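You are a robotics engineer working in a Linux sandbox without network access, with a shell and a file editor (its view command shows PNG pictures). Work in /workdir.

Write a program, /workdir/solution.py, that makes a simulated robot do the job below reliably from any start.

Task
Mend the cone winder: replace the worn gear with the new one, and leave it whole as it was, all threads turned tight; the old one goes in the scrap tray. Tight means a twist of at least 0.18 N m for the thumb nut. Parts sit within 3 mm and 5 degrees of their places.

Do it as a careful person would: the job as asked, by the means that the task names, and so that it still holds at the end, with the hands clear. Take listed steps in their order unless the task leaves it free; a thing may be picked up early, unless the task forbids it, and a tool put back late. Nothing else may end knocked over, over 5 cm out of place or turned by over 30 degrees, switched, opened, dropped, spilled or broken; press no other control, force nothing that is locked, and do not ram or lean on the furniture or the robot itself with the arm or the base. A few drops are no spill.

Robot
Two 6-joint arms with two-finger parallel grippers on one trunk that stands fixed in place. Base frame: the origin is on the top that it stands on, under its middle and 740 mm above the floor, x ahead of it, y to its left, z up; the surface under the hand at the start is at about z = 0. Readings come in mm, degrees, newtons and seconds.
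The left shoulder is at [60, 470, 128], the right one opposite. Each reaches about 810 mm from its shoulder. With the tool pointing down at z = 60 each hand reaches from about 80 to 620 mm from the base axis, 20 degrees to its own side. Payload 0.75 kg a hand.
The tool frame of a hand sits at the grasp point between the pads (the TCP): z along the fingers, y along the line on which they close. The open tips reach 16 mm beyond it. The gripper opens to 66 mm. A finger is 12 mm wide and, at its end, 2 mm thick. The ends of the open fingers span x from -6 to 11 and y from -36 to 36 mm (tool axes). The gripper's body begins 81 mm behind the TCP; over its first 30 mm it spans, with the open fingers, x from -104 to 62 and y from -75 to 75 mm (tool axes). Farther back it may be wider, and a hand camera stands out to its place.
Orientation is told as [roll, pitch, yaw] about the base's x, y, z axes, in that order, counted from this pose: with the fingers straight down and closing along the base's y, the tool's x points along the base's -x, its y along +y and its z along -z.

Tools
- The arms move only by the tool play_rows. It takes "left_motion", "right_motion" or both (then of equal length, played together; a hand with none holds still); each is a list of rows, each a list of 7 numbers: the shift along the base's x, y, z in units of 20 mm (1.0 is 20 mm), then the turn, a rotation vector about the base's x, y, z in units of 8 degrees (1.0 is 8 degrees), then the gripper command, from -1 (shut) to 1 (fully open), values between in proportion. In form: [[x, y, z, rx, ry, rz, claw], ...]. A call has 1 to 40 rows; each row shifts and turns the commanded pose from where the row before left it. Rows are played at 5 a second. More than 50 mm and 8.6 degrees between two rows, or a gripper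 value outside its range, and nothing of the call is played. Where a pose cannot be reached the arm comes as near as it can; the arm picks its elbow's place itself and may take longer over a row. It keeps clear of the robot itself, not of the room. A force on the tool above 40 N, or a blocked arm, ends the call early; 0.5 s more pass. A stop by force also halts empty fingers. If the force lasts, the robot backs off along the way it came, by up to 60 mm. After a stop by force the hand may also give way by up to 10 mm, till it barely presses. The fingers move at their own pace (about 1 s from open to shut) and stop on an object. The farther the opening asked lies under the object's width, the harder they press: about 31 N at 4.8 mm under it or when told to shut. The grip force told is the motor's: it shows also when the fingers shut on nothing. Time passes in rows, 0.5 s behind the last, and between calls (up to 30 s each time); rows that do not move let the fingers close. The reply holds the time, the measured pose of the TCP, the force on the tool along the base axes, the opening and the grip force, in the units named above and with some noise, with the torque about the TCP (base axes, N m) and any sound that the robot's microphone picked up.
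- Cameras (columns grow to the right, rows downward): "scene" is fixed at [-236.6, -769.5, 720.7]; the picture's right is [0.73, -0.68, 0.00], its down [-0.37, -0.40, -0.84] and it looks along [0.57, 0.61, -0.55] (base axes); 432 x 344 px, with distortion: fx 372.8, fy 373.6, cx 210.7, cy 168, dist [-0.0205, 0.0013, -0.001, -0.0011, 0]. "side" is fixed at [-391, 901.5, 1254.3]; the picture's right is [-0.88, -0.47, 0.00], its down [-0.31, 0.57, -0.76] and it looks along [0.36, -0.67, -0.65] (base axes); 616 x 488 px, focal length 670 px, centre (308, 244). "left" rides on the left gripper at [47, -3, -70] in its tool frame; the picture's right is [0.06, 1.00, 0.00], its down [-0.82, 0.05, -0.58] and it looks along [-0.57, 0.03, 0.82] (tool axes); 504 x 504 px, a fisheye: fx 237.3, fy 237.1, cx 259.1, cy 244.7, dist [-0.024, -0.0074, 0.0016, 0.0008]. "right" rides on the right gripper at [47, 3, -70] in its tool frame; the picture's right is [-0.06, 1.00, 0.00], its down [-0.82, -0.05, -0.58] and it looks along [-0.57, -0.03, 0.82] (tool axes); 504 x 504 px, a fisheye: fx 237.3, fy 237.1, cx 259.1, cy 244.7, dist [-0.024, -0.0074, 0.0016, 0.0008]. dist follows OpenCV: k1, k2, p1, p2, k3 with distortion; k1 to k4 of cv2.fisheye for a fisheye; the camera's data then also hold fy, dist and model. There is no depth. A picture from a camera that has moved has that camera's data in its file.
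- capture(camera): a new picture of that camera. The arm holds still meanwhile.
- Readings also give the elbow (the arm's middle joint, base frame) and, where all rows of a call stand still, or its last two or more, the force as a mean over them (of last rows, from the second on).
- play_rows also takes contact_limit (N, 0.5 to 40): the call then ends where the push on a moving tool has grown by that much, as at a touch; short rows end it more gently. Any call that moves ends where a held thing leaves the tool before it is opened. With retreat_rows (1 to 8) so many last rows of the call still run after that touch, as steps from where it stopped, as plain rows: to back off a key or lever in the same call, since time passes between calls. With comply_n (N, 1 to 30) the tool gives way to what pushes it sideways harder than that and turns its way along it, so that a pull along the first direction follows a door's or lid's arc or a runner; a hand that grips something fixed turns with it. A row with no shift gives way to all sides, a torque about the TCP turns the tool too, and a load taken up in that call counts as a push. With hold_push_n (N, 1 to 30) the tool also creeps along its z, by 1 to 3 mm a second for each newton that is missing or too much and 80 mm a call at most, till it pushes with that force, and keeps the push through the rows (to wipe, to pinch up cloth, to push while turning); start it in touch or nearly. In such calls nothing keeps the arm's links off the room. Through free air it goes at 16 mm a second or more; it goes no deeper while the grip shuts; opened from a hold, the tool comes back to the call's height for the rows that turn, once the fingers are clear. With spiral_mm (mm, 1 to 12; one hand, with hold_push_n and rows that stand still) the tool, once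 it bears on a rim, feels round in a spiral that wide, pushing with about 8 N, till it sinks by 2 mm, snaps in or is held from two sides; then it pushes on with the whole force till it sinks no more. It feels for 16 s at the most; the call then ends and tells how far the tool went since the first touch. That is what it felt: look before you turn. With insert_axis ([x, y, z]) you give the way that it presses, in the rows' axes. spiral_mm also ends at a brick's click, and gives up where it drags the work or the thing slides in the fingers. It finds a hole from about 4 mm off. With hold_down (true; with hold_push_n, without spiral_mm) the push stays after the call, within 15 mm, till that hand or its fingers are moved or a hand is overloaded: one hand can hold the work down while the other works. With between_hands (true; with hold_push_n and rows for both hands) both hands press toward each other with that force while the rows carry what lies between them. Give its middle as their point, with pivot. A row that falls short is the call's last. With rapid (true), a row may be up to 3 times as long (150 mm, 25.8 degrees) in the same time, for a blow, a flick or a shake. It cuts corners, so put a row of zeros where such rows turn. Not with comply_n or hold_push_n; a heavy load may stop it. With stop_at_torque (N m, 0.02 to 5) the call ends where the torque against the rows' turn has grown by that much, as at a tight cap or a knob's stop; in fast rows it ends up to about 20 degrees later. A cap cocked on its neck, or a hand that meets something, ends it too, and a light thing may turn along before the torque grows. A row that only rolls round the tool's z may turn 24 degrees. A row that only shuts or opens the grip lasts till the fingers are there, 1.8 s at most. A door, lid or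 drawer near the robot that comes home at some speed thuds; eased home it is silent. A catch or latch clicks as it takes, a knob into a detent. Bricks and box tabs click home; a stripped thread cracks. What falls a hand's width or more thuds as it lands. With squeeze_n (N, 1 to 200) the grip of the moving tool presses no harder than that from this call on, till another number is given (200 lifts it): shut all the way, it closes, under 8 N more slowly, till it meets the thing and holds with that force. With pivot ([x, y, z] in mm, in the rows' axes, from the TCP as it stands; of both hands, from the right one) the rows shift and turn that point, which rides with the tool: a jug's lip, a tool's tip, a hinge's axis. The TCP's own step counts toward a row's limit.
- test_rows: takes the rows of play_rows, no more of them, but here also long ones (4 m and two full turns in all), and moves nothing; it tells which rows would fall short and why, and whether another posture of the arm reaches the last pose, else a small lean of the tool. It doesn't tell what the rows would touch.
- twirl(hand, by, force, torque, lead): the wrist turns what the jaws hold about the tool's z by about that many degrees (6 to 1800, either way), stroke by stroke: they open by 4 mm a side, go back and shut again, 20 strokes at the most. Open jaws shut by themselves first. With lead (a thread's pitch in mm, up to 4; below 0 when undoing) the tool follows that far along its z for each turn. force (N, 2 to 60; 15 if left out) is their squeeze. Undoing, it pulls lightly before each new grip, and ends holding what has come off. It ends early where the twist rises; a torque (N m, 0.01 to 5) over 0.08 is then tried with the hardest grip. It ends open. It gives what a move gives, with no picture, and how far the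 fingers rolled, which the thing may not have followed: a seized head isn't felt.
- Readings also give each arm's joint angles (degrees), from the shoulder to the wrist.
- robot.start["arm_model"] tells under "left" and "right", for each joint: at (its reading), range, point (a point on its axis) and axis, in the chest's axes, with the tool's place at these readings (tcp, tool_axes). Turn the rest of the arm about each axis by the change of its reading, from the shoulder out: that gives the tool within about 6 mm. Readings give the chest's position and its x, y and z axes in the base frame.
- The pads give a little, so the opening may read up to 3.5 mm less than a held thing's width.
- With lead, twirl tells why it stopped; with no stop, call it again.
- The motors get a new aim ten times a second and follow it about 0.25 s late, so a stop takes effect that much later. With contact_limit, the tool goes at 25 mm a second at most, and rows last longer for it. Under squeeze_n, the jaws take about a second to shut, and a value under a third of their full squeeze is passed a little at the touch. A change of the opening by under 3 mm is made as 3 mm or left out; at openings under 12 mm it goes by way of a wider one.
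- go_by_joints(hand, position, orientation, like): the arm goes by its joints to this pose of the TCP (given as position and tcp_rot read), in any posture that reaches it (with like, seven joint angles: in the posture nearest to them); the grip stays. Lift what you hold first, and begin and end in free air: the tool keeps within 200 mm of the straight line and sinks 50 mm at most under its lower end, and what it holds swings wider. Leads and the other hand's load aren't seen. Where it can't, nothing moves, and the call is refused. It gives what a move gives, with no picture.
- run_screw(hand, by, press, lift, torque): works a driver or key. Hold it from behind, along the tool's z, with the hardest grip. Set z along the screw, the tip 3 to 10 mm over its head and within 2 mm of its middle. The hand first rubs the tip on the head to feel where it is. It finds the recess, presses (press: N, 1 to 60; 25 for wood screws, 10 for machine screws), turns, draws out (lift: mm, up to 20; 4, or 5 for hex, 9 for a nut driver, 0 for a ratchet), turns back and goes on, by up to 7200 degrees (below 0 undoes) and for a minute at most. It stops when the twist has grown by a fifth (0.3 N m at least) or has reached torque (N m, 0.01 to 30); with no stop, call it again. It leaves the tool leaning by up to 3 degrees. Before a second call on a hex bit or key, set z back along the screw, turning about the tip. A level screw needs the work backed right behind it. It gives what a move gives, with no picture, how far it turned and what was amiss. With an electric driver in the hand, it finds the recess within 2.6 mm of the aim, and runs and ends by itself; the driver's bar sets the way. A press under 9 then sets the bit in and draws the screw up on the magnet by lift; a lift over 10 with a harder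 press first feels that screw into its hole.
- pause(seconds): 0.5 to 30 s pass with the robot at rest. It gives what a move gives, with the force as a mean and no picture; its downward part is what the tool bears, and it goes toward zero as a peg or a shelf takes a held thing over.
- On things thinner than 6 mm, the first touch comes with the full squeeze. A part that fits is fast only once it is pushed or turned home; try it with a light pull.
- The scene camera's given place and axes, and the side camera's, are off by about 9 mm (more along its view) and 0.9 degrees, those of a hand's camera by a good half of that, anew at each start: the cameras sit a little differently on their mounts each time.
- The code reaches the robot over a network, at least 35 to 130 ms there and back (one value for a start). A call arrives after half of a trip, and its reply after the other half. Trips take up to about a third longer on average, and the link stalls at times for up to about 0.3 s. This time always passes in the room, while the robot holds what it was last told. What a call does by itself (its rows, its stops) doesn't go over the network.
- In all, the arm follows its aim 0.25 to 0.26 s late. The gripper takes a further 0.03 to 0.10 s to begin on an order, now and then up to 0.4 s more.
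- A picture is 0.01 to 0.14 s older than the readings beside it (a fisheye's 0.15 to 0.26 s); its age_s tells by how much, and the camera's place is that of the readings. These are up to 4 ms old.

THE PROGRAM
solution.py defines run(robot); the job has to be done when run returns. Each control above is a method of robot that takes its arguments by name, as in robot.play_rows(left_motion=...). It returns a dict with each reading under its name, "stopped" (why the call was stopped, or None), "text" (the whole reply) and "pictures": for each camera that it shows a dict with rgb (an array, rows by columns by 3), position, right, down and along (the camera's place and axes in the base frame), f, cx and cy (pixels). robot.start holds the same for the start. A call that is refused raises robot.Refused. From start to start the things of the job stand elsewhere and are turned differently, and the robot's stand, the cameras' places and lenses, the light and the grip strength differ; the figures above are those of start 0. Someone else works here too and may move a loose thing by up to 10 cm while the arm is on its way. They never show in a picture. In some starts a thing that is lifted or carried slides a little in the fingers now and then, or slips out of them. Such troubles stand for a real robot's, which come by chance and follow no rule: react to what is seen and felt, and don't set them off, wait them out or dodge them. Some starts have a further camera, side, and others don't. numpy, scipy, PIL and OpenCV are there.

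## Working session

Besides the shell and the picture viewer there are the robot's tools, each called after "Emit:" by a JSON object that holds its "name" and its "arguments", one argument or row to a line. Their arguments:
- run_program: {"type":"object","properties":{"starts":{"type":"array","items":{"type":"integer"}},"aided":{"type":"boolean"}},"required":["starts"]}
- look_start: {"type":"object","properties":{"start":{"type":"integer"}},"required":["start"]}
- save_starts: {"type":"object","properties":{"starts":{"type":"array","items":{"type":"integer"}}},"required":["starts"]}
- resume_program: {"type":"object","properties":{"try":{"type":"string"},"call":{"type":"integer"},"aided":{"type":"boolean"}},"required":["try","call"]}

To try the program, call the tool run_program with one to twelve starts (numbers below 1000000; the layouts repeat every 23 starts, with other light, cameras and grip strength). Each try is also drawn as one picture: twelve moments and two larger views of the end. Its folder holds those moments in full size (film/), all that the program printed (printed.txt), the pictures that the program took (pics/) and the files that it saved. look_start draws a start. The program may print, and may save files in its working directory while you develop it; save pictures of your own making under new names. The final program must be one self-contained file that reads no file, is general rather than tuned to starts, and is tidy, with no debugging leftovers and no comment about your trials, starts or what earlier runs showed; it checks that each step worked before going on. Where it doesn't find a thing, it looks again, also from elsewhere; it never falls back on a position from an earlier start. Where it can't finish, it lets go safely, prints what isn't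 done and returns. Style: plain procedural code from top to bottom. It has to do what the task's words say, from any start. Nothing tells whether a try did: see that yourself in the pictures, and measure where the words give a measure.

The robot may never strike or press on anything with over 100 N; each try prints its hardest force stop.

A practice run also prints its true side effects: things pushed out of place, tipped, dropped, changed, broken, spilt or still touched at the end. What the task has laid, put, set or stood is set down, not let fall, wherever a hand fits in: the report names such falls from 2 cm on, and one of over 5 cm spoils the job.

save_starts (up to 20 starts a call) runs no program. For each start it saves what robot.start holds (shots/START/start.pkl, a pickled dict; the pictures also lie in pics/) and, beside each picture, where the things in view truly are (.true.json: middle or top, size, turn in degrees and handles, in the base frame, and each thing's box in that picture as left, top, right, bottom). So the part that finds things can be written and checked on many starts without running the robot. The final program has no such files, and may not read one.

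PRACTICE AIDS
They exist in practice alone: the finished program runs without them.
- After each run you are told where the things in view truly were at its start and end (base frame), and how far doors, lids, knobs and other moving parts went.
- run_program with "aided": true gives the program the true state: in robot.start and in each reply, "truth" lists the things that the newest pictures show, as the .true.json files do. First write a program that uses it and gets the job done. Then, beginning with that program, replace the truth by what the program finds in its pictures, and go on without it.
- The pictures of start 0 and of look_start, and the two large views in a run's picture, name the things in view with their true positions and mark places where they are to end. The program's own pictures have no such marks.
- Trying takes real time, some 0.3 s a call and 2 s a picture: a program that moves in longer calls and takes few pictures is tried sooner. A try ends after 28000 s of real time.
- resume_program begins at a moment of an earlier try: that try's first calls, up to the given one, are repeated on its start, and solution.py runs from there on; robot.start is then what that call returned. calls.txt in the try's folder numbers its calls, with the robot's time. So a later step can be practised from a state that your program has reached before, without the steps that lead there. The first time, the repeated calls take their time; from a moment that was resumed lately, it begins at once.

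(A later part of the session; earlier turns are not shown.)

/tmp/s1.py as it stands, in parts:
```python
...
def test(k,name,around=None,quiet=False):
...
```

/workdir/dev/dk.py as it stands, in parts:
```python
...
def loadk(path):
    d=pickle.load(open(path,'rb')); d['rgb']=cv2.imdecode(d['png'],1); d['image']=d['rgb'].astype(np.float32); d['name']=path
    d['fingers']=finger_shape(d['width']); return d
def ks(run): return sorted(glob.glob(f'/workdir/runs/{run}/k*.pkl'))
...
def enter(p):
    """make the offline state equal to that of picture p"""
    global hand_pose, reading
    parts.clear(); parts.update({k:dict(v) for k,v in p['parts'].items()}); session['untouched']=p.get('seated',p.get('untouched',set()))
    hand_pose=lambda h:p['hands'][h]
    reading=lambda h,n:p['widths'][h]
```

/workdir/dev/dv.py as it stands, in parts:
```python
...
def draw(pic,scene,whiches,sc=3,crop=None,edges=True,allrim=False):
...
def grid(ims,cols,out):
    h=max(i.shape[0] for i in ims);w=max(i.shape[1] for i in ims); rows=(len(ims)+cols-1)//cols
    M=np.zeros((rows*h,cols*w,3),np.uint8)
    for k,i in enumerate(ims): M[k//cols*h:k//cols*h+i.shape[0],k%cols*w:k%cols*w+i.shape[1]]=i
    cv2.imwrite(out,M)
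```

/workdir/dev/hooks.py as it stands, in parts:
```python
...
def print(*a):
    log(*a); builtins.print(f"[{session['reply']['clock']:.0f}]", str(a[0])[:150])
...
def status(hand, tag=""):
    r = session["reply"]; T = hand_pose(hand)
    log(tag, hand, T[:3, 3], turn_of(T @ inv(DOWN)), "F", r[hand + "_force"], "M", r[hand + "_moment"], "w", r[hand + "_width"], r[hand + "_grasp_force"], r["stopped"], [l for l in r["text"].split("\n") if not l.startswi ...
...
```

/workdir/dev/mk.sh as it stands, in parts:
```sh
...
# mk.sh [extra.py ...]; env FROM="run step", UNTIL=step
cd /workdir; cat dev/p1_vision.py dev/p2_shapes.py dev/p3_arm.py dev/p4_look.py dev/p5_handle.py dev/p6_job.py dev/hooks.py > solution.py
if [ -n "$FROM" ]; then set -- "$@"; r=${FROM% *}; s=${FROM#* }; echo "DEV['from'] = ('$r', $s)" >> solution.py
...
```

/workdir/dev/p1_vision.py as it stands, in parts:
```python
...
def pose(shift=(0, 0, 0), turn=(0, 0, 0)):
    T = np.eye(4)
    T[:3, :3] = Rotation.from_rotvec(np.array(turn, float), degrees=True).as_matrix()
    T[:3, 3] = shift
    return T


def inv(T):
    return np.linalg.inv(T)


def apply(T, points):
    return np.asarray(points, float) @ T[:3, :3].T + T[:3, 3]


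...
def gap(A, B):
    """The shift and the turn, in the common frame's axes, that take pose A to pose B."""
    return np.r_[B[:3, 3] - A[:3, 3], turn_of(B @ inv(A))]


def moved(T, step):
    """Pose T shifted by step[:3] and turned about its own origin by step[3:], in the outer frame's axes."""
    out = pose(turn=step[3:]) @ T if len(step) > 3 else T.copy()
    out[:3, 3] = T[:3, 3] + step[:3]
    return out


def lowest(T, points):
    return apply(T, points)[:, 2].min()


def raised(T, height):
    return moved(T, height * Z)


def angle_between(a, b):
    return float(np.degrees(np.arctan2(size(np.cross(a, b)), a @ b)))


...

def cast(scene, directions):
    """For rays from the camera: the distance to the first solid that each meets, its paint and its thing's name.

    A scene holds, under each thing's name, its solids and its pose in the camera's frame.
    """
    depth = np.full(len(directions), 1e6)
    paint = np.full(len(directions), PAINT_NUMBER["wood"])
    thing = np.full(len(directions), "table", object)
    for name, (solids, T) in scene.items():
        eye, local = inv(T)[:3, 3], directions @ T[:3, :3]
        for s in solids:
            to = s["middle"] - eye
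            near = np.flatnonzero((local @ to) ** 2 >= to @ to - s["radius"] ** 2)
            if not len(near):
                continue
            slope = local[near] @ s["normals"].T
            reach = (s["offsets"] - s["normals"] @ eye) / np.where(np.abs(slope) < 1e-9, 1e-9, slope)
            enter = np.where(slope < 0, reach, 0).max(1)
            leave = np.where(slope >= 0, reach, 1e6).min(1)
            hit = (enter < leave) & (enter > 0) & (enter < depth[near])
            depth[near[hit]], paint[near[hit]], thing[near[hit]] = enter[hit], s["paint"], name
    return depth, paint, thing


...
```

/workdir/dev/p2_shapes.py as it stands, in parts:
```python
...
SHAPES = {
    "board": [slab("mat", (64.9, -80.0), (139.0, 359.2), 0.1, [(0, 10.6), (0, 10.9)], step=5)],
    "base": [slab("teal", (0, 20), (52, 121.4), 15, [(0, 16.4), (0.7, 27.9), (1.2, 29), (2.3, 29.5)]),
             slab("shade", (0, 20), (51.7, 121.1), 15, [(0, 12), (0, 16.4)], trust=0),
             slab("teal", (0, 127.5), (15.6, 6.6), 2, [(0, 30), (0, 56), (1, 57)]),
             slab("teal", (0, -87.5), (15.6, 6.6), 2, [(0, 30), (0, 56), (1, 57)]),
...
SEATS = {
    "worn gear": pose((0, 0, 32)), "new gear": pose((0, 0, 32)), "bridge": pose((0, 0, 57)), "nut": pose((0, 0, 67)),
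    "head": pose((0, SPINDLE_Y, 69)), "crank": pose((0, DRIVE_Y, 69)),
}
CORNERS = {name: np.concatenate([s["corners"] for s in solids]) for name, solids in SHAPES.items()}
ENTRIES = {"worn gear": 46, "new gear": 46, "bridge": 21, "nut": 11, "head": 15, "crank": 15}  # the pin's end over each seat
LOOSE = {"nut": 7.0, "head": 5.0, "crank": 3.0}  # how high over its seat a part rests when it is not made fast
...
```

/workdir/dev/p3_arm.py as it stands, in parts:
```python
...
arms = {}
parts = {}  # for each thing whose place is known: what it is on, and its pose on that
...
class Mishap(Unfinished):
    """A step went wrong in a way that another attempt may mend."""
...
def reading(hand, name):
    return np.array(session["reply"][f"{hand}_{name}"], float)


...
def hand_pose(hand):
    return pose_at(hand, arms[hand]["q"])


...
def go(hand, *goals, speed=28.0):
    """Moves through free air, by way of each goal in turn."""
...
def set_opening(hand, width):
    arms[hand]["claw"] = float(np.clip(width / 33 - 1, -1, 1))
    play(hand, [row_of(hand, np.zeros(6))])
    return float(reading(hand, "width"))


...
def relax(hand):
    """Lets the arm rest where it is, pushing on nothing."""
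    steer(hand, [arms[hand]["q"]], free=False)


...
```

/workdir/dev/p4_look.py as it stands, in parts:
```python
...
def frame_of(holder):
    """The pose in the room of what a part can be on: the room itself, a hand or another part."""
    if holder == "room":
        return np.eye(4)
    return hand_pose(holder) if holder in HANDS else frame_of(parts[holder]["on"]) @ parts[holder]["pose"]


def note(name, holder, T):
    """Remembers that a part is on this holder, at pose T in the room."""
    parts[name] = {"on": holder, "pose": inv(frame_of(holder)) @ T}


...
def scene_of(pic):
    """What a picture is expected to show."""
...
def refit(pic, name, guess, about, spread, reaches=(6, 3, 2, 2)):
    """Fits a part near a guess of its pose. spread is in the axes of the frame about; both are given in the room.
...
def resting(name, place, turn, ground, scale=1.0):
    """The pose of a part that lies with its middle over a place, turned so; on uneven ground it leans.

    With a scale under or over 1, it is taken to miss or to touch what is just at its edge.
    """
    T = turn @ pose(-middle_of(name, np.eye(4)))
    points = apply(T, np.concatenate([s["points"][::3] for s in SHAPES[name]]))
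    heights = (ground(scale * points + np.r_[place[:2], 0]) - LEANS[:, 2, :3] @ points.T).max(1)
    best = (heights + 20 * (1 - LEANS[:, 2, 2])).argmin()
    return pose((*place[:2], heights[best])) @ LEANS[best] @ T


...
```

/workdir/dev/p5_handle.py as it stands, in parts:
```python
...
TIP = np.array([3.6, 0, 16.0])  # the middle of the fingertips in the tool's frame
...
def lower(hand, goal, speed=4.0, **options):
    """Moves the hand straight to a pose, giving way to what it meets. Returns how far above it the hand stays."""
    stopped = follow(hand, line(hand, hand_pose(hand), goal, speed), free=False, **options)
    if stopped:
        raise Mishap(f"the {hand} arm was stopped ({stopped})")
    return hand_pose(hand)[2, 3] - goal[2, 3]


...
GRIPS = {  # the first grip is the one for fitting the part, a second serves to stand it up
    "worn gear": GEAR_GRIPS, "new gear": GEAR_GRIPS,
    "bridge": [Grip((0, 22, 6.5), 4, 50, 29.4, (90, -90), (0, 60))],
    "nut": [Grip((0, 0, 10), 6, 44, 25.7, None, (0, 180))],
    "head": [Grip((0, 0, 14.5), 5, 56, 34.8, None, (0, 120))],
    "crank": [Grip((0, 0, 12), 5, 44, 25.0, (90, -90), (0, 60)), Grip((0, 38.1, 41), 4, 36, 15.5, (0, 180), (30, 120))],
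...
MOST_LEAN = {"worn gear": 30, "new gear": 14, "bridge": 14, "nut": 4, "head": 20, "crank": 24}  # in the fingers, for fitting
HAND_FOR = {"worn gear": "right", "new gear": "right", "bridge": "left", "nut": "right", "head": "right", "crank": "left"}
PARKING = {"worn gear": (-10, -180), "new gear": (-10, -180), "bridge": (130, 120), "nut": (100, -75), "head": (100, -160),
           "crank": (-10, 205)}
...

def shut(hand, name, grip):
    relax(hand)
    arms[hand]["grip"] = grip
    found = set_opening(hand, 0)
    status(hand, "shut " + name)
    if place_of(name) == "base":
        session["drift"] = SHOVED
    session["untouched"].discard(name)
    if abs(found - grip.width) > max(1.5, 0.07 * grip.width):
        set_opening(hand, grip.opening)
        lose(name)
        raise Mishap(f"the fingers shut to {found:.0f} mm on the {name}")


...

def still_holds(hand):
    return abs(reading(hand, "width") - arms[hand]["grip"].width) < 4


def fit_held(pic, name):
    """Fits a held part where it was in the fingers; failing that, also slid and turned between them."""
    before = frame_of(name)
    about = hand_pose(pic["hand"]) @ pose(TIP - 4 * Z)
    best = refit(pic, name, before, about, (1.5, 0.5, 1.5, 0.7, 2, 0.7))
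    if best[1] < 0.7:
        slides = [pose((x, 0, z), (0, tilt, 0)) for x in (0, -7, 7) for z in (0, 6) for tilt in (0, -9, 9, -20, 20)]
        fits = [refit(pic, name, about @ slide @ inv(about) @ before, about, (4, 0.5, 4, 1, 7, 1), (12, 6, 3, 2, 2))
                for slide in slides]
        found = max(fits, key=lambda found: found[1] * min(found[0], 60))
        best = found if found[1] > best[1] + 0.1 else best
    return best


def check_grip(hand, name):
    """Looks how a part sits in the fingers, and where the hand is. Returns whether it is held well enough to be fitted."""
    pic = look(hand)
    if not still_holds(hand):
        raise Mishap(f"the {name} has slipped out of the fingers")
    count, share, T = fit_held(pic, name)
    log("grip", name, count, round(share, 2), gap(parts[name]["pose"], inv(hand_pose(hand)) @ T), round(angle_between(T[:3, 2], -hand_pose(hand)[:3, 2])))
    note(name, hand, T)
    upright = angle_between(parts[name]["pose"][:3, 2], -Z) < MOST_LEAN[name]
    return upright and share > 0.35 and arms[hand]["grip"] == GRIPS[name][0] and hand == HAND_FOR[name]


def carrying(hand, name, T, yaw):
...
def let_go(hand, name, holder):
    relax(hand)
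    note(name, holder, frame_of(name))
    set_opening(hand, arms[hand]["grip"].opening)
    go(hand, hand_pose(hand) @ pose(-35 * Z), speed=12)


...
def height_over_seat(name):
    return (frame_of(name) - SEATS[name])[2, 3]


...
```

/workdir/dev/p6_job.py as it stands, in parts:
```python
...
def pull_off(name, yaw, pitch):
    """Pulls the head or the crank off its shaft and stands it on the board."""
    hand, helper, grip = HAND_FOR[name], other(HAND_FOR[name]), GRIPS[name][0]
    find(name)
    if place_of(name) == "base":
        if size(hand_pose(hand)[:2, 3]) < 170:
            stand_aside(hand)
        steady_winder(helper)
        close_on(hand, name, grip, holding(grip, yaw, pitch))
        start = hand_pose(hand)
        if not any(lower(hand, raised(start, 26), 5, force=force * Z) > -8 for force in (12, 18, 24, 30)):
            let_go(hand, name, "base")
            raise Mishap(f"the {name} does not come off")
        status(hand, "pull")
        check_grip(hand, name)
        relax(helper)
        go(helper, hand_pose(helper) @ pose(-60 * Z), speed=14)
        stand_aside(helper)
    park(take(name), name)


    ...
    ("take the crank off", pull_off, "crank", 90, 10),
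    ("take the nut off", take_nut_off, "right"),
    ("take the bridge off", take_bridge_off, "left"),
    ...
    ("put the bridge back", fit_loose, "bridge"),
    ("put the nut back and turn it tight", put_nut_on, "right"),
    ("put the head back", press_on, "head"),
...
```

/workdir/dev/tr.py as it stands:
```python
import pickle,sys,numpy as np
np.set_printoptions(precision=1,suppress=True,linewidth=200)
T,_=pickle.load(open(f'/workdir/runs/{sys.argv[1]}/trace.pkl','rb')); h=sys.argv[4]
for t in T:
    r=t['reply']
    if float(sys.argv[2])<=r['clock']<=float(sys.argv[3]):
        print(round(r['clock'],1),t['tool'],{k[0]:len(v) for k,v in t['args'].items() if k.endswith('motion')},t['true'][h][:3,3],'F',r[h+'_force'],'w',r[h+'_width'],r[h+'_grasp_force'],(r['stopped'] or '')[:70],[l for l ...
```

```bash
cd /workdir; cat dev/dk.py; echo ------; cat /tmp/s1.py; echo ------; cat dev/showk.py; ls runs/040_start8/k01[01]* runs/040_start8/k012* runs/040_start1/k04[0-9]* runs/040_start1/k05[0-3]*
```

```text
import sys; sys.path.insert(0,"/workdir/dev")
from dv import *
import pickle,glob
for f in ('p2_shapes','p3_arm','p4_look','p5_handle','p6_job'): exec(open(f'/workdir/dev/{f}.py').read())
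def loadk(path):
    d=pickle.load(open(path,'rb')); d['rgb']=cv2.imdecode(d['png'],1); d['image']=d['rgb'].astype(np.float32); d['name']=path
    d['fingers']=finger_shape(d['width']); return d
def ks(run): return sorted(glob.glob(f'/workdir/runs/{run}/k*.pkl'))
def plane(pic,T,z,x0,x1,y0,y1,res=0.125):
    xs=np.arange(x0,x1,res); ys=np.arange(y0,y1,res); P=np.stack(np.meshgrid(xs,ys,[z]),-1)[:,:,0]
    return sample(pic['rgb'],project(pic,apply(T,P)))[:,:,::-1].copy()

def log(*a): print(*a)
def keep(p): pass
def enter(p):
    """make the offline state equal to that of picture p"""
    global hand_pose, reading
    parts.clear(); parts.update({k:dict(v) for k,v in p['parts'].items()}); session['untouched']=p.get('seated',p.get('untouched',set()))
    hand_pose=lambda h:p['hands'][h]
    reading=lambda h,n:p['widths'][h]
------
import sys; sys.path.insert(0,'/workdir/dev')
from dk import *
import dk
def test(k,name,around=None,quiet=False):
    p=loadk(k); enter(p); session['last seen']={}
    old=frame_of(name) if name in parts else None
    if name in parts: del parts[name]
    cam=inv(p['room'])[:3,3]
    t=time.time(); dk.log=(lambda *a:None) if quiet else print
    r=search(p,name,np.array(around if around is not None else (middle_of(name,old)[:2] if old is not None else cam[:2])))
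    print('==>',k[-24:],name,'cam',cam.round(),None if r is None else (r[0],r[1],middle_of(name,r[2]).round(1),r[2][2,:3].round(2)),'was',None if old is None else middle_of(name,old).round(1),round(time.time()-t,1),'s')
    return p,r
------
exec(open('/workdir/dev/dk.py').read())
# usage: run t0 t1 names scale cols
run,t0,t1=sys.argv[1],float(sys.argv[2]),float(sys.argv[3]); names=sys.argv[4].split(',')
ims=[]
for k in [k for k in ks(run) if t0<=float(k.split('/k')[-1][:6])<=t1]:
    p=loadk(k); enter(p); sc=scene_of(p)
    ims.append(draw(p,sc,[n for n in names if n in sc],sc=float(sys.argv[5]),allrim=True))
grid(ims,int(sys.argv[6]),'/workdir/v/a1.png'); print(len(ims))
runs/040_start1/k0420.7_24.pkl
runs/040_start1/k0423.9_25.pkl
runs/040_start1/k0426.0_26.pkl
runs/040_start1/k0443.5_27.pkl
runs/040_start1/k0462.6_28.pkl
runs/040_start1/k0468.7_29.pkl
runs/040_start1/k0474.9_30.pkl
runs/040_start1/k0483.0_31.pkl
runs/040_start1/k0491.3_32.pkl
runs/040_start1/k0495.3_33.pkl
runs/040_start1/k0511.3_34.pkl
runs/040_start1/k0519.3_35.pkl
runs/040_start1/k0521.3_36.pkl
runs/040_start1/k0530.0_37.pkl
runs/040_start1/k0534.3_38.pkl
runs/040_start8/k0109.5_7.pkl
runs/040_start8/k0123.4_8.pkl
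```

```bash
cd /workdir; cp -r dev dev_bak_ctx7 2>/dev/null; mkdir -p dev/old/ctx7; cp dev/p*.py dev/hooks.py dev/old/ctx7/; rm -rf dev_bak_ctx7; python3 dev/showk.py 040_start8 100 124 head,right 1.0 3; cp v/a1.png v/a2.png; python3 dev/showk.py 040_start1 460 522 bridge,base 0.8 4
```

```text
2
9
```

View /workdir/v/a2.png

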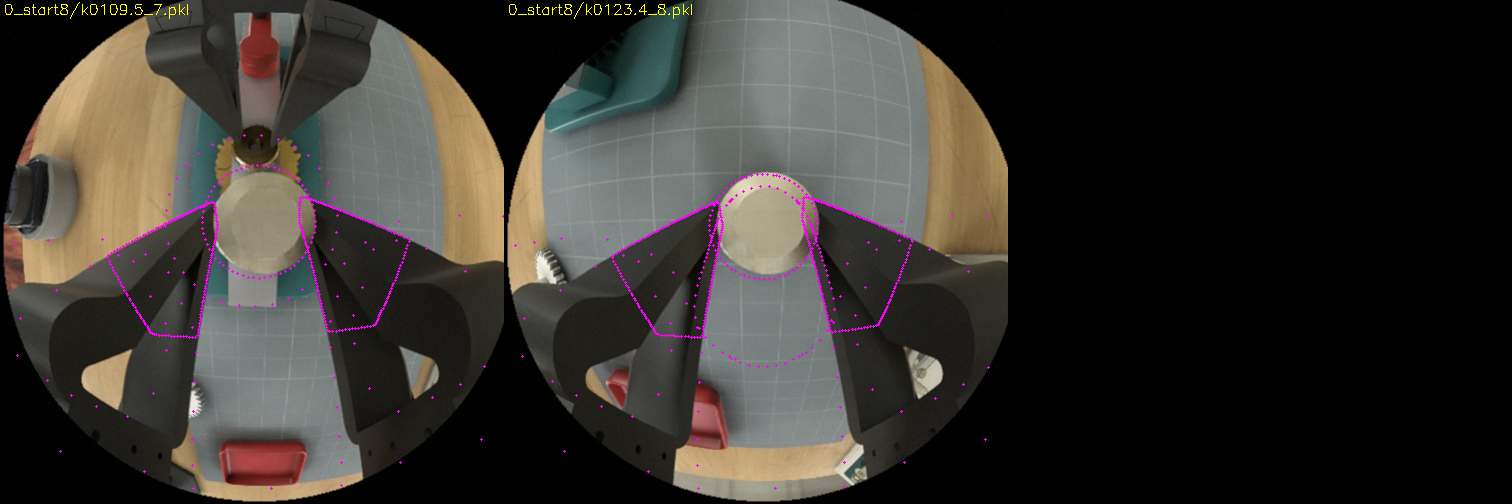

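View /workdir/v/a1.png

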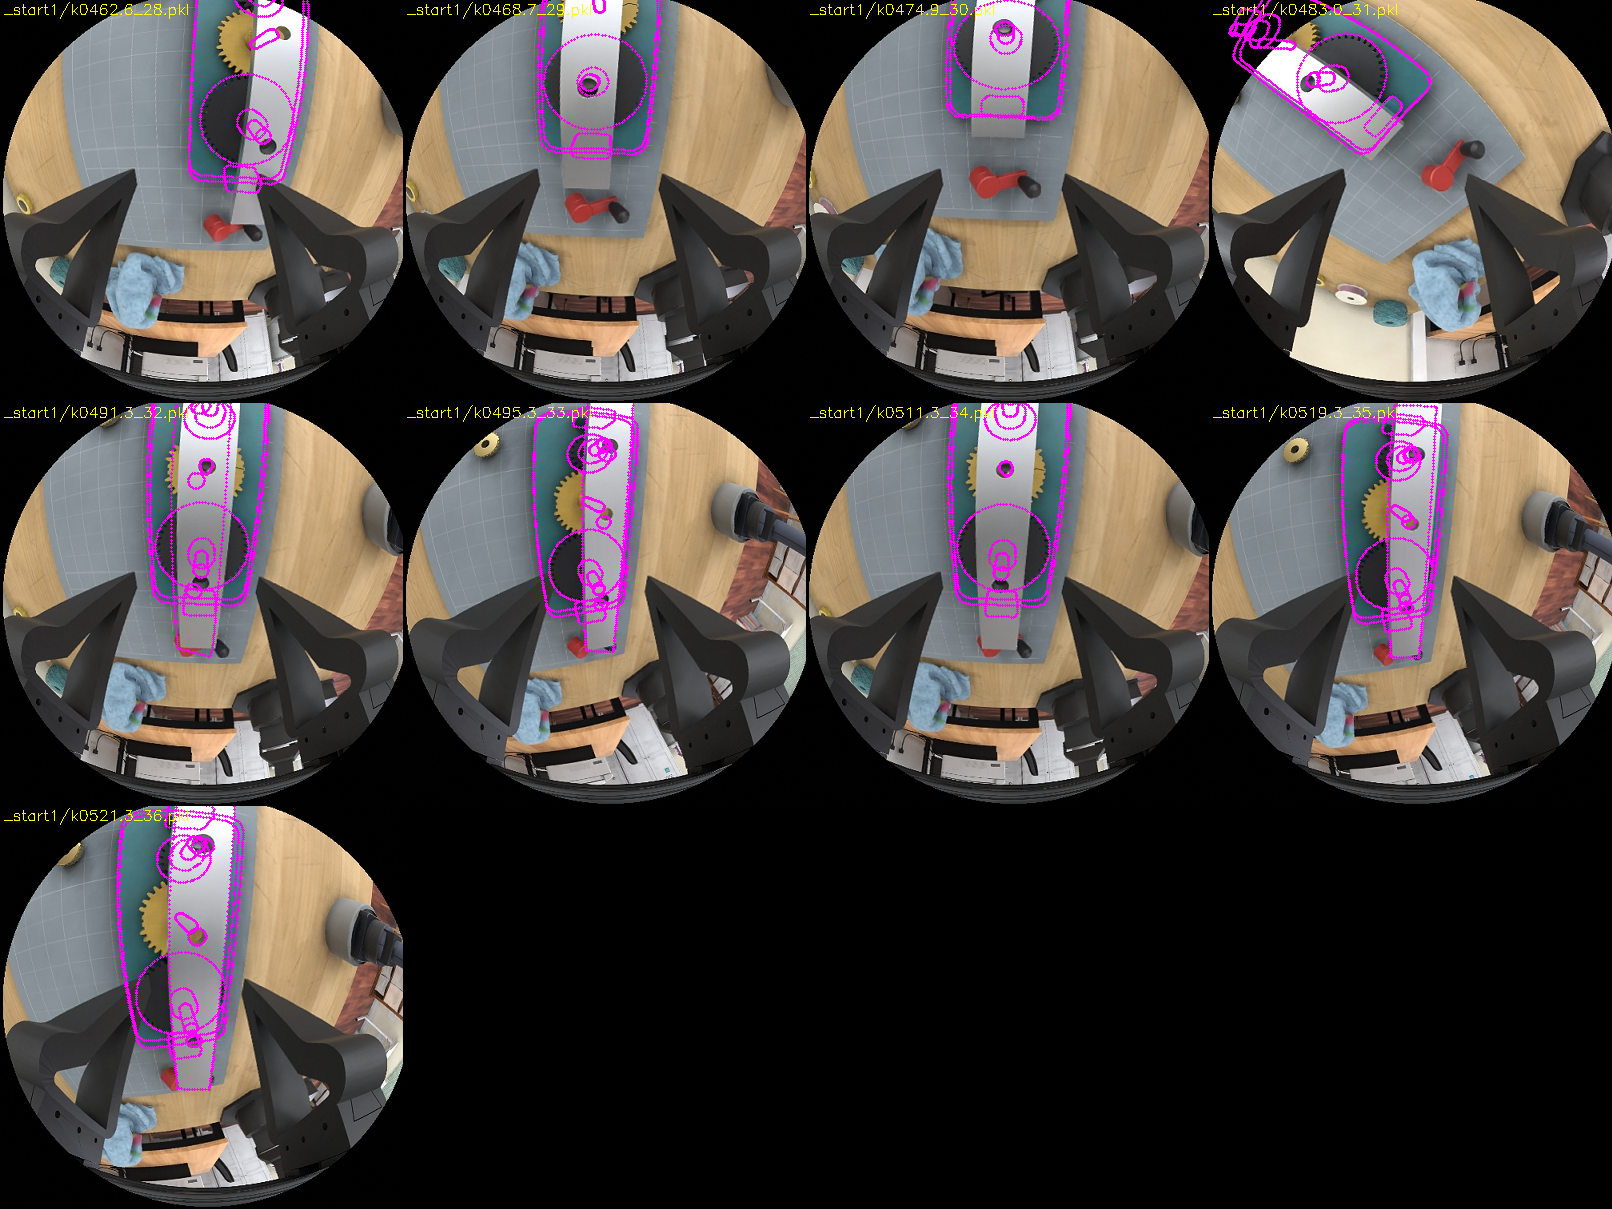

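```bash
cd /workdir; python3 - <<'E'
import re
p='dev/p5_handle.py'; s=open(p).read()
old=s[s.index("def still_holds(hand):"):s.index("def check_grip(hand, name):")]
new='''def still_holds(hand):
    return reading(hand, "width") > 6


def fit_held(pic, name):
    """Fits a held part where it was in the fingers; failing that, also turned between them and slid a little or far."""
    before = frame_of(name)
    about = hand_pose(pic["hand"]) @ pose(TIP - 4 * Z)
    best = refit(pic, name, before, about, (1.5, 0.5, 1.5, 0.7, 2, 0.7))
    little = [about[:3, :3] @ (x, 0, z) for x in (0, -7, 7) for z in (0, 6)]
    far = [-slide * before[:3, 2] for slide in range(12, int(np.ptp(CORNERS[name][:, 2])) - 15, 7)]
    for slides in (little, far):
        if best[1] < 0.7 and slides:
            guesses = [about @ pose(turn=tilt * Y) @ inv(about) @ moved(before, slide) for slide in slides for tilt in (0, -9, 9, -20, 20)]
            fits = [refit(pic, name, guess, about, (4, 0.5, 4, 1, 7, 1), (12, 6, 3, 2, 2)) for guess in guesses]
            found = max(fits, key=lambda found: found[1] * min(found[0], 60))
            best = found if found[1] > best[1] + 0.1 else best
    return best


'''
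s=s.replace(old,new); open(p,'w').write(s)
E
cat > /tmp/h1.py <<'E'
import sys; sys.path.insert(0,'/workdir/dev')
from dk import *
import dk
first=None; ims=[]
for k in ['runs/040_start8/k0109.5_7.pkl','runs/040_start8/k0123.4_8.pkl']:
    p=loadk('/workdir/'+k); enter(p)
    if first is None: first=parts['head']['pose']
    parts['head']['pose']=first
    t=time.time(); c,s,T=fit_held(p,'head'); H=p['hands']['right']
    print(p['width'],c,s,gap(first,inv(H)@T), 'grip at',apply(inv(T)@H,TIP).round(1), T[:3,3].round(1),angle_between(T[:3,2],Z),time.time()-t)
    dk.note('head','right',T); ims.append(draw(p,scene_of(p),['head'],sc=1.4))
grid(ims,2,'/workdir/v/a1.png')
E
python3 /tmp/h1.py
```

```text
31.0 32 0.38095238095238093 [-4.66  0.12  3.16  0.18 11.95 -0.01] grip at [-1.   9.3 15.2] [  3.3 -46.8 106.8] 14.17305492961885 1.7356364727020264
30.4 36 0.42857142857142855 [-3.67  0.1   3.71  0.23 13.12  0.01] grip at [-1.   8.6 15.2] [  99.6 -164.1   35.1] 1.6840983791498318 1.4073045253753662
```

```bash
cd /workdir; cat > /tmp/h2.py <<'E'
import sys; sys.path.insert(0,'/workdir/dev')
from dk import *
ims=[]
for k in ks('040_start8')[6:9]+[x for x in ks('040_start6') if 100<float(x.split('/k')[-1][:6])<135][-2:]:
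    p=loadk(k); print(k,p['width'],p['hands']['right'][:3,3].round(1), {n:v['on'] for n,v in p['parts'].items() if n=='head'})
    ims.append(cv2.resize(p['rgb'][130:400,150:370,::-1],None,fx=2,fy=2,interpolation=cv2.INTER_CUBIC))
cv2.imwrite('/workdir/v/a1.png',np.concatenate(ims,1))
E
python3 /tmp/h2.py; python3 dev/tr.py 040_start8 104 130 right
```

```text
/workdir/runs/040_start8/k0098.9_6.pkl 56.0 [  1.3 -68.2 108.7] {'head': 'base'}
/workdir/runs/040_start8/k0109.5_7.pkl 31.0 [  3.1 -53.1 135.3] {'head': 'right'}
/workdir/runs/040_start8/k0123.4_8.pkl 30.4 [  99.1 -164.5   64.5] {'head': 'right'}
/workdir/runs/040_start6/k0113.3_7.pkl 34.8 [  2.  -53.9 134.1] {'head': 'right'}
/workdir/runs/040_start6/k0126.4_8.pkl 34.8 [ 100.8 -159.9   50. ] {'head': 'right'}
104.8 play_rows {'r': 5} [  1.3 -58.3  92.2] F [0.4, -0.5, -0.2] w 56.0 0.1  []
105.6 play_rows {'r': 1} [  1.1 -58.2  92.2] F [1.0, 1.0, -0.4] w 56.0 0.1  []
107.3 play_rows {'r': 1} [  0.6 -57.5  92.7] F [0.0, 2.1, 3.1] w 34.6 32.6  []
109.5 play_rows {'r': 8} [  3.1 -53.4 134.9] F [-0.6, -0.4, -3.1] w 31.0 19.8  ['heard: pop']
111.7 play_rows {'l': 1} [  3.  -53.5 135.3] F [0.0, -0.6, -2.5] w 30.4 32.3  []
113.7 play_rows {'l': 7} [  3.  -53.5 135.3] F [-0.3, -0.3, -2.9] w 30.4 31.9  []
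118.3 play_rows {'l': 20} [  3.2 -53.3 135.5] F [-0.5, -0.4, -2.8] w 30.4 32.1  []
119.9 play_rows {'r': 5} [  3.1 -53.3 148.9] F [0.1, -0.3, -3.3] w 30.4 32.0  []
123.4 play_rows {'r': 14} [  98.9 -165.    64.3] F [-7.2, -9.5, 22.6] w 30.4 33.0  []
124.7 play_rows {'l': 1} [  99.1 -164.5   64.3] F [-6.0, -8.3, 19.4] w 30.4 32.0  []
125.6 play_rows {'r': 1} [  99.3 -164.5   64.5] F [0.9, 0.9, 0.1] w 30.4 31.9  []
126.8 play_rows {'l': 1} [  99.2 -164.4   64.6] F [0.7, 0.0, 0.1] w 30.4 32.4  []
127.8 play_rows {'r': 1} [  99.  -164.3   64.7] F [0.9, 0.6, 0.0] w 56.3 0.0  []
129.6 play_rows {'r': 6} [  99.5 -165.    95.1] F [0.6, 0.5, -2.3] w 56.3 0.1  []
```

View /workdir/v/a1.png

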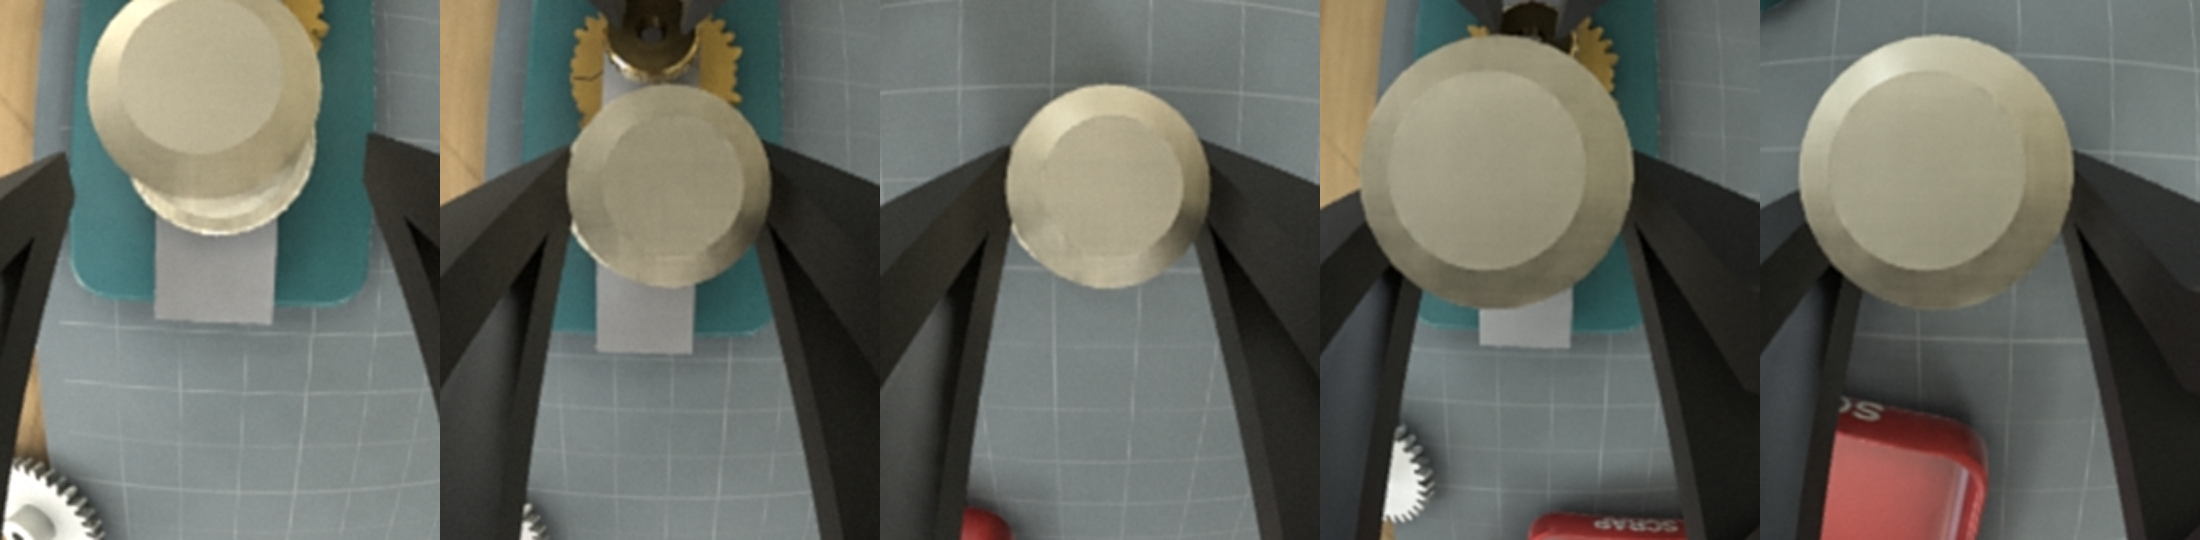

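```bash
cd /workdir; cat > /tmp/h1.py <<'E'
import sys; sys.path.insert(0,'/workdir/dev')
from dk import *
import dk
first=None; ims=[]
for k in ['runs/040_start8/k0109.5_7.pkl','runs/040_start8/k0123.4_8.pkl']:
    p=loadk('/workdir/'+k); enter(p)
    if first is None: first=parts['head']['pose']
    parts['head']['pose']=first; H=p['hands']['right']; before=frame_of('head'); about=H@pose(TIP-4*Z)
    res=[]
    for slide in (0,6,12,19,26,33):
        for tilt in (0,-9,9):
            g=about@pose(turn=tilt*Y)@inv(about)@moved(before,-slide*before[:3,2])
            c,s,T=refit(p,'head',g,about,(4,.5,4,1,7,1),(12,6,3,2,2))
            print(slide,tilt,c,round(s,2),apply(inv(T)@H,TIP).round(1),round(angle_between(T[:3,2],-H[:3,2]),1), round(lowest(T,CORNERS['head']),1)); res.append((s,slide,T))
    T=[r for r in res if r[1]==19][0][2]
    dk.note('head','right',T); ims.append(draw(p,scene_of(p),['head'],sc=2)[200:800,250:800])
cv2.imwrite('/workdir/v/a1.png',np.concatenate(ims,1))
E
python3 /tmp/h1.py
```

```text
0 0 7 0.22 [-0.3  3.7 12.1] 30.1 110.5
0 -9 7 0.15 [-0.4  4.3 12.1] 38.4 109.8
0 9 9 0.18 [-0.3  3.3 12. ] 22.2 107.3
6 0 2 0.07 [-0.3  3.8 17.7] 29.8 104.8
6 -9 7 0.16 [-0.2  2.3 18. ] 37.1 104.1
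6 9 5 0.1 [-0.2  3.4 17.7] 22.6 101.9
12 0 8 0.26 [-0.2  3.6 25.3] 30.2 97.3
12 -9 7 0.17 [-0.3  3.1 23.9] 36.0 98.7
12 9 9 0.18 [-0.2  3.1 23. ] 22.1 96.5
19 0 9 0.29 [-0.3  3.6 31. ] 30.2 91.6
19 -9 14 0.24 [-0.2  2.1 31.8] 38.1 90.1
19 9 11 0.16 [-0.4  4.9 30.1] 20.7 88.7
26 0 10 0.32 [-0.4  3.9 38.9] 29.8 83.7
26 -9 11 0.22 [-0.3  3.2 38.4] 37.4 83.8
26 9 10 0.21 [-0.3  3.4 38.2] 22.6 81.7
33 0 9 0.21 [-0.4  3.3 45.4] 30.4 77.4
33 -9 14 0.31 [-0.5  4.7 45.9] 36.4 76.7
33 9 17 0.4 [-0.3  3.1 45. ] 22.2 74.9
0 0 1 0.03 [-0.3  3.2 12. ] 31.5 34.7
0 -9 7 0.11 [-0.4  4.4 12.2] 38.6 33.0
0 9 6 0.1 [-0.2  2.8 11.5] 21.2 38.2
6 0 0 0.0 [-0.3  3.6 17.7] 30.2 29.5
6 -9 9 0.16 [-0.2  2.2 18.6] 36.7 26.6
6 9 3 0.06 [-0.3  4.2 17.8] 23.3 31.3
12 0 8 0.25 [-0.3  3.  24.6] 31.4 22.3
12 -9 9 0.14 [-0.1  1.6 24.3] 38.7 20.6
12 9 6 0.13 [-0.3  3.8 24.2] 25.2 24.4
19 0 8 0.25 [-0.3  3.6 30.7] 30.3 16.7
19 -9 18 0.32 [-0.2  1.9 31.5] 37.9 14.0
19 9 11 0.18 [-0.5  5.2 31.3] 22.8 18.1
26 0 7 0.23 [-0.3  3.6 38.3] 30.2 9.3
26 -9 16 0.33 [-0.3  3.3 38.1] 36.8 8.4
26 9 18 0.39 [-0.4  4.1 38.4] 26.0 10.2
33 0 15 0.44 [-0.3  3.5 45.2] 29.8 2.5
33 -9 20 0.44 [-0.5  4.6 46. ] 36.0 1.4
33 9 30 0.45 [ 0.   1.7 42.8] 21.7 6.7
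```

View /workdir/v/a1.png

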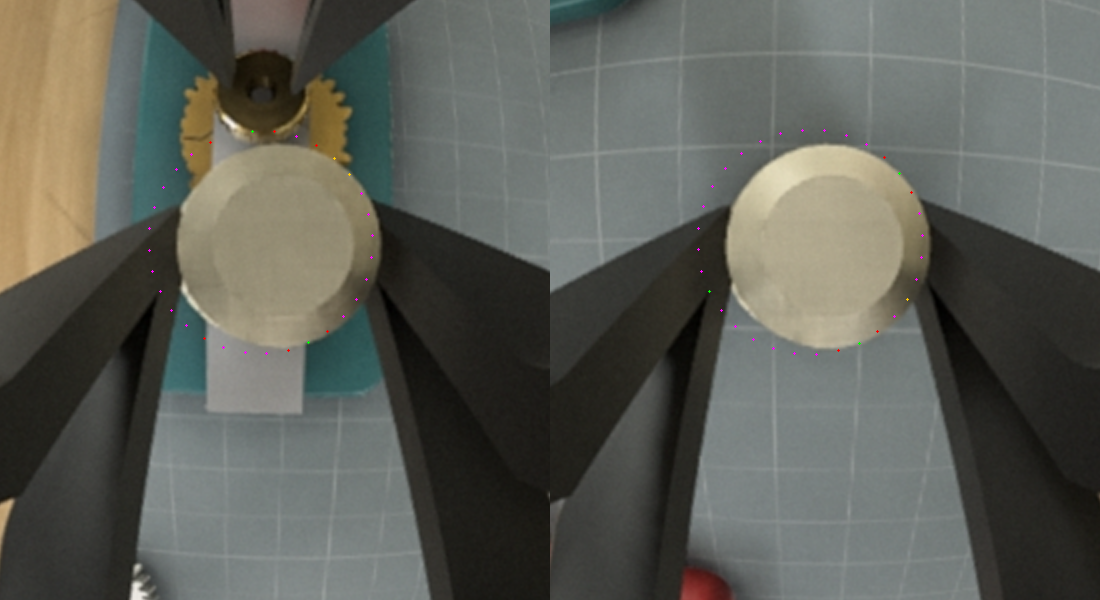

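```bash
cd /workdir; sed -i 's/(4,.5,4,1,7,1),(12,6,3,2,2)/(4,.7,7,6,7,1),(16,10,6,3,2,2)/; s/for slide in (0,6,12,19,26,33)/for slide in (12,19,26,33,40)/; s/T=\[r for r in res if r\[1\]==19\]\[0\]\[2\]/T=max(res,key=lambda r:r[0])[2]/' /tmp/h1.py; python3 /tmp/h1.py
```

```text
12 0 11 0.37 [-0.3  3.  25. ] 30.3 97.6
12 -9 15 0.27 [-0.2  1.  26.2] 39.6 94.9
12 9 10 0.21 [-0.3  3.6 22.8] 23.2 97.0
19 0 13 0.42 [-0.3  3.4 31.9] 30.1 90.7
19 -9 12 0.22 [-0.2  1.7 32.9] 39.0 88.5
19 9 14 0.24 [-0.5  5.4 28.5] 20.7 90.1
26 0 35 0.95 [-0.4  4.3 36.4] 31.0 85.9
26 -9 11 0.23 [-0.4  3.2 38.4] 37.3 83.8
26 9 8 0.18 [-0.2  2.6 39.3] 23.7 81.1
33 0 11 0.28 [-0.4  4.8 44.1] 29.6 78.3
33 -9 17 0.39 [-0.5  4.6 46. ] 36.5 76.6
33 9 16 0.37 [-0.3  3.2 45. ] 22.5 75.0
40 0 8 0.2 [-0.5  5.8 48.5] 30.0 73.9
40 -9 17 0.35 [-0.4  2.9 52.5] 38.9 69.3
40 9 14 0.31 [-0.5  4.6 49. ] 22.3 70.7
12 0 7 0.23 [-0.4  4.1 24.4] 28.9 23.3
12 -9 18 0.27 [-0.3  1.  25.7] 39.2 19.0
12 9 14 0.24 [-1.   6.2 21.7] 24.9 27.0
19 0 35 0.95 [-0.6  4.5 36.2] 31.0 11.3
19 -9 19 0.31 [-0.3  1.8 32.4] 38.8 13.0
19 9 20 0.36 [-0.9  6.  29.1] 24.1 19.8
26 0 37 0.97 [-0.5  4.4 36.3] 31.0 11.2
26 -9 24 0.43 [-0.6  2.8 38.9] 37.7 7.4
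26 9 19 0.36 [-0.5  4.2 39.1] 25.3 9.6
33 0 11 0.37 [-0.4  4.5 43.8] 29.9 4.1
33 -9 22 0.48 [-0.6  4.5 46.4] 36.3 0.9
33 9 14 0.33 [-0.3  2.4 44.5] 21.1 5.2
40 0 0 0.0 [-0.3  3.6 51.7] 30.2 -3.9
40 -9 18 0.25 [-0.4  3.2 52.1] 38.8 -5.0
40 9 12 0.19 [-0.2  3.8 48.8] 18.6 1.6
```

View /workdir/v/a1.png

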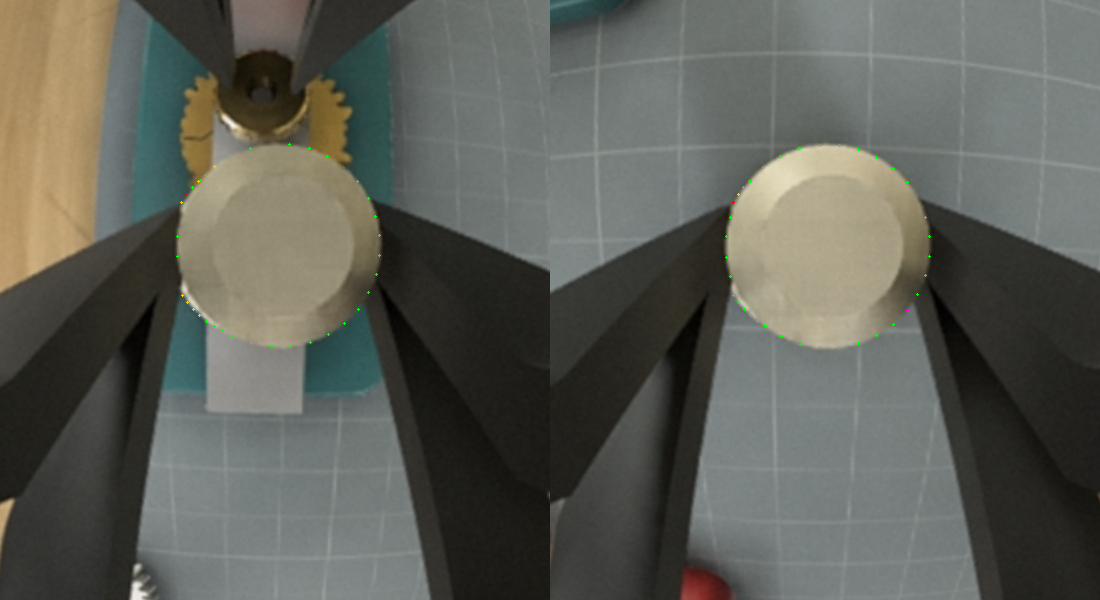

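```bash
cd /workdir; python3 - <<'E'
p='dev/p5_handle.py'; s=open(p).read()
s=s.replace("range(12, int(np.ptp(CORNERS[name][:, 2])) - 15, 7)]","range(10, int(np.ptp(CORNERS[name][:, 2])) - 15, 4)]")
s=s.replace("(4, 0.5, 4, 1, 7, 1), (12, 6, 3, 2, 2))","(4, 0.7, 6, 5, 7, 1), (16, 10, 6, 3, 2, 2))")
s=s.replace('''    upright = angle_between(parts[name]["pose"][:3, 2], -Z) < MOST_LEAN[name]
    return upright and share > 0.35 and arms[hand]["grip"] == GRIPS[name][0] and hand == HAND_FOR[name]
''','''    upright = angle_between(parts[name]["pose"][:3, 2], -Z) < MOST_LEAN[name]
    as_meant = hand == HAND_FOR[name] and abs(reading(hand, "width") - GRIPS[name][0].width) < 2.5
    return upright and as_meant and share > 0.35
''')
s=s.replace('''def shut(hand, name, grip):
    relax(hand)
''','''def shut(hand, name, grip):
''')
s=s.replace('''    relax(hand)
    note(name, holder, frame_of(name))
    set_opening(hand, arms[hand]["grip"].opening)
    go(hand, hand_pose(hand) @ pose(-35 * Z), speed=12)
''','''    """Opens the fingers and draws them back till they are past the part."""
    relax(hand)
    within = TIP[2] - lowest(parts[name]["pose"], CORNERS[name])
    note(name, holder, frame_of(name))
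    set_opening(hand, arms[hand]["grip"].opening)
    go(hand, hand_pose(hand) @ pose(-max(35, within + 8) * Z), speed=12)
''')
s=s.replace('"nut": "right", "head"','"nut": "left", "head"').replace('"nut": (100, -75)','"nut": (70, 215)')
open(p,'w').write(s)
p='dev/p6_job.py'; s=open(p).read()
s=s.replace('take_nut_off, "right"','take_nut_off, "left"').replace('put_nut_on, "right"','put_nut_on, "left"')
old=s[s.index("        if not any(lower(hand, raised(start, 26), 5"):s.index("        relax(helper)")]
new='''        for force in (12, 18, 24, 30):
            if lower(hand, raised(start, 26), 5, force=force * Z) > -8:
                break
        status(hand, "pull")
        relax(hand)
        check_grip(hand, name)
        if height_over_seat(name) < LOOSE[name]:
            let_go(hand, name, "base")
            raise Mishap(f"the {name} does not come off")
'''
s=s.replace(old,new); open(p,'w').write(s)

p='dev/p1_vision.py'; s=open(p).read()
s=s.replace('''def cast(scene, directions):''','''def filling(solids, step=4.0):
    """Points along the edges of these solids and all through them."""
    points = []
    for s in solids:
        axes = [np.linspace(low, high, int((high - low) / step) + 2) for low, high in zip(s["corners"].min(0), s["corners"].max(0))]
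        grid = np.stack(np.meshgrid(*axes), -1).reshape(-1, 3)
        points += [s["points"][::3], grid[(grid @ s["normals"].T < s["offsets"] + 0.1).all(1)]]
    return np.concatenate(points)


def cast(scene, directions):''')
open(p,'w').write(s)
p='dev/p2_shapes.py'; s=open(p).read()
s=s.replace('''ENTRIES = {''','''FILLINGS = {name: filling(SHAPES[name]) for name in [*SEATS, "tray"]}
ENTRIES = {''')
open(p,'w').write(s)
p='dev/p4_look.py'; s=open(p).read()
s=s.replace('''apply(T, np.concatenate([s["points"][::3] for s in SHAPES[name]]))''','''apply(T, FILLINGS[name])''')
open(p,'w').write(s)
E
cat > /tmp/b1.py <<'E'
exec(open('/tmp/s1.py').read())
print({n:len(v) for n,v in FILLINGS.items()})
for k in ks('040_start1'):
    if 460<float(k.split('/k')[-1][:6])<522:
        test(k,'bridge',(0,20),quiet=len(sys.argv)<2)
E
python3 /tmp/b1.py
```

```text
{'worn gear': 1375, 'new gear': 1375, 'bridge': 2434, 'nut': 513, 'head': 1728, 'crank': 944, 'tray': 4126}
==> 40_start1/k0462.6_28.pkl bridge cam [ 40.  38. 199.] (False, 'room', array([-0.6, 27.4, 88.7]), array([-0.01,  0.  ,  1.  ])) was None 4.7 s
==> 40_start1/k0468.7_29.pkl bridge cam [-10.  70. 198.] (False, 'room', array([  5.3, 122.8,  72.4]), array([-0.25,  0.31,  0.92])) was None 5.0 s
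==> 40_start1/k0474.9_30.pkl bridge cam [ -5. 106. 198.] (False, 'room', array([-90.1, 158.1,  39.7]), array([-0.17, -0.26,  0.95])) was None 4.8 s
==> 40_start1/k0483.0_31.pkl bridge cam [-38. 126. 201.] (True, 'room', array([ 0. , 30.8, 89.1]), array([-0.05,  0.  ,  1.  ])) was None 4.8 s
==> 40_start1/k0491.3_32.pkl bridge cam [ -0.  14. 200.] (True, 'room', array([-0.5, 23.3, 89.1]), array([0.01, 0.  , 1.  ])) was [ 3.3 31.7 84.9] 4.2 s
==> 40_start1/k0495.3_33.pkl bridge cam [ 40. -19. 219.] (True, 'room', array([-0.5, 23.3, 88.9]), array([ 0.03, -0.  ,  1.  ])) was [-0.5 29.4 88.2] 4.2 s
==> 40_start1/k0511.3_34.pkl bridge cam [ -4.  11. 199.] (True, 'room', array([-0.3, 23.4, 89.2]), array([-0., -0.,  1.])) was None 4.5 s
==> 40_start1/k0519.3_35.pkl bridge cam [ 36. -22. 218.] (True, 'room', array([-0.5, 23.3, 89. ]), array([0., 0., 1.])) was [-0.8 23.2 83.4] 4.4 s
==> 40_start1/k0521.3_36.pkl bridge cam [ 21. -18. 187.] (True, 'room', array([-0.6, 23.3, 89.1]), array([-0.01,  0.  ,  1.  ])) was [-2.1 24.2 85.8] 4.5 s
```

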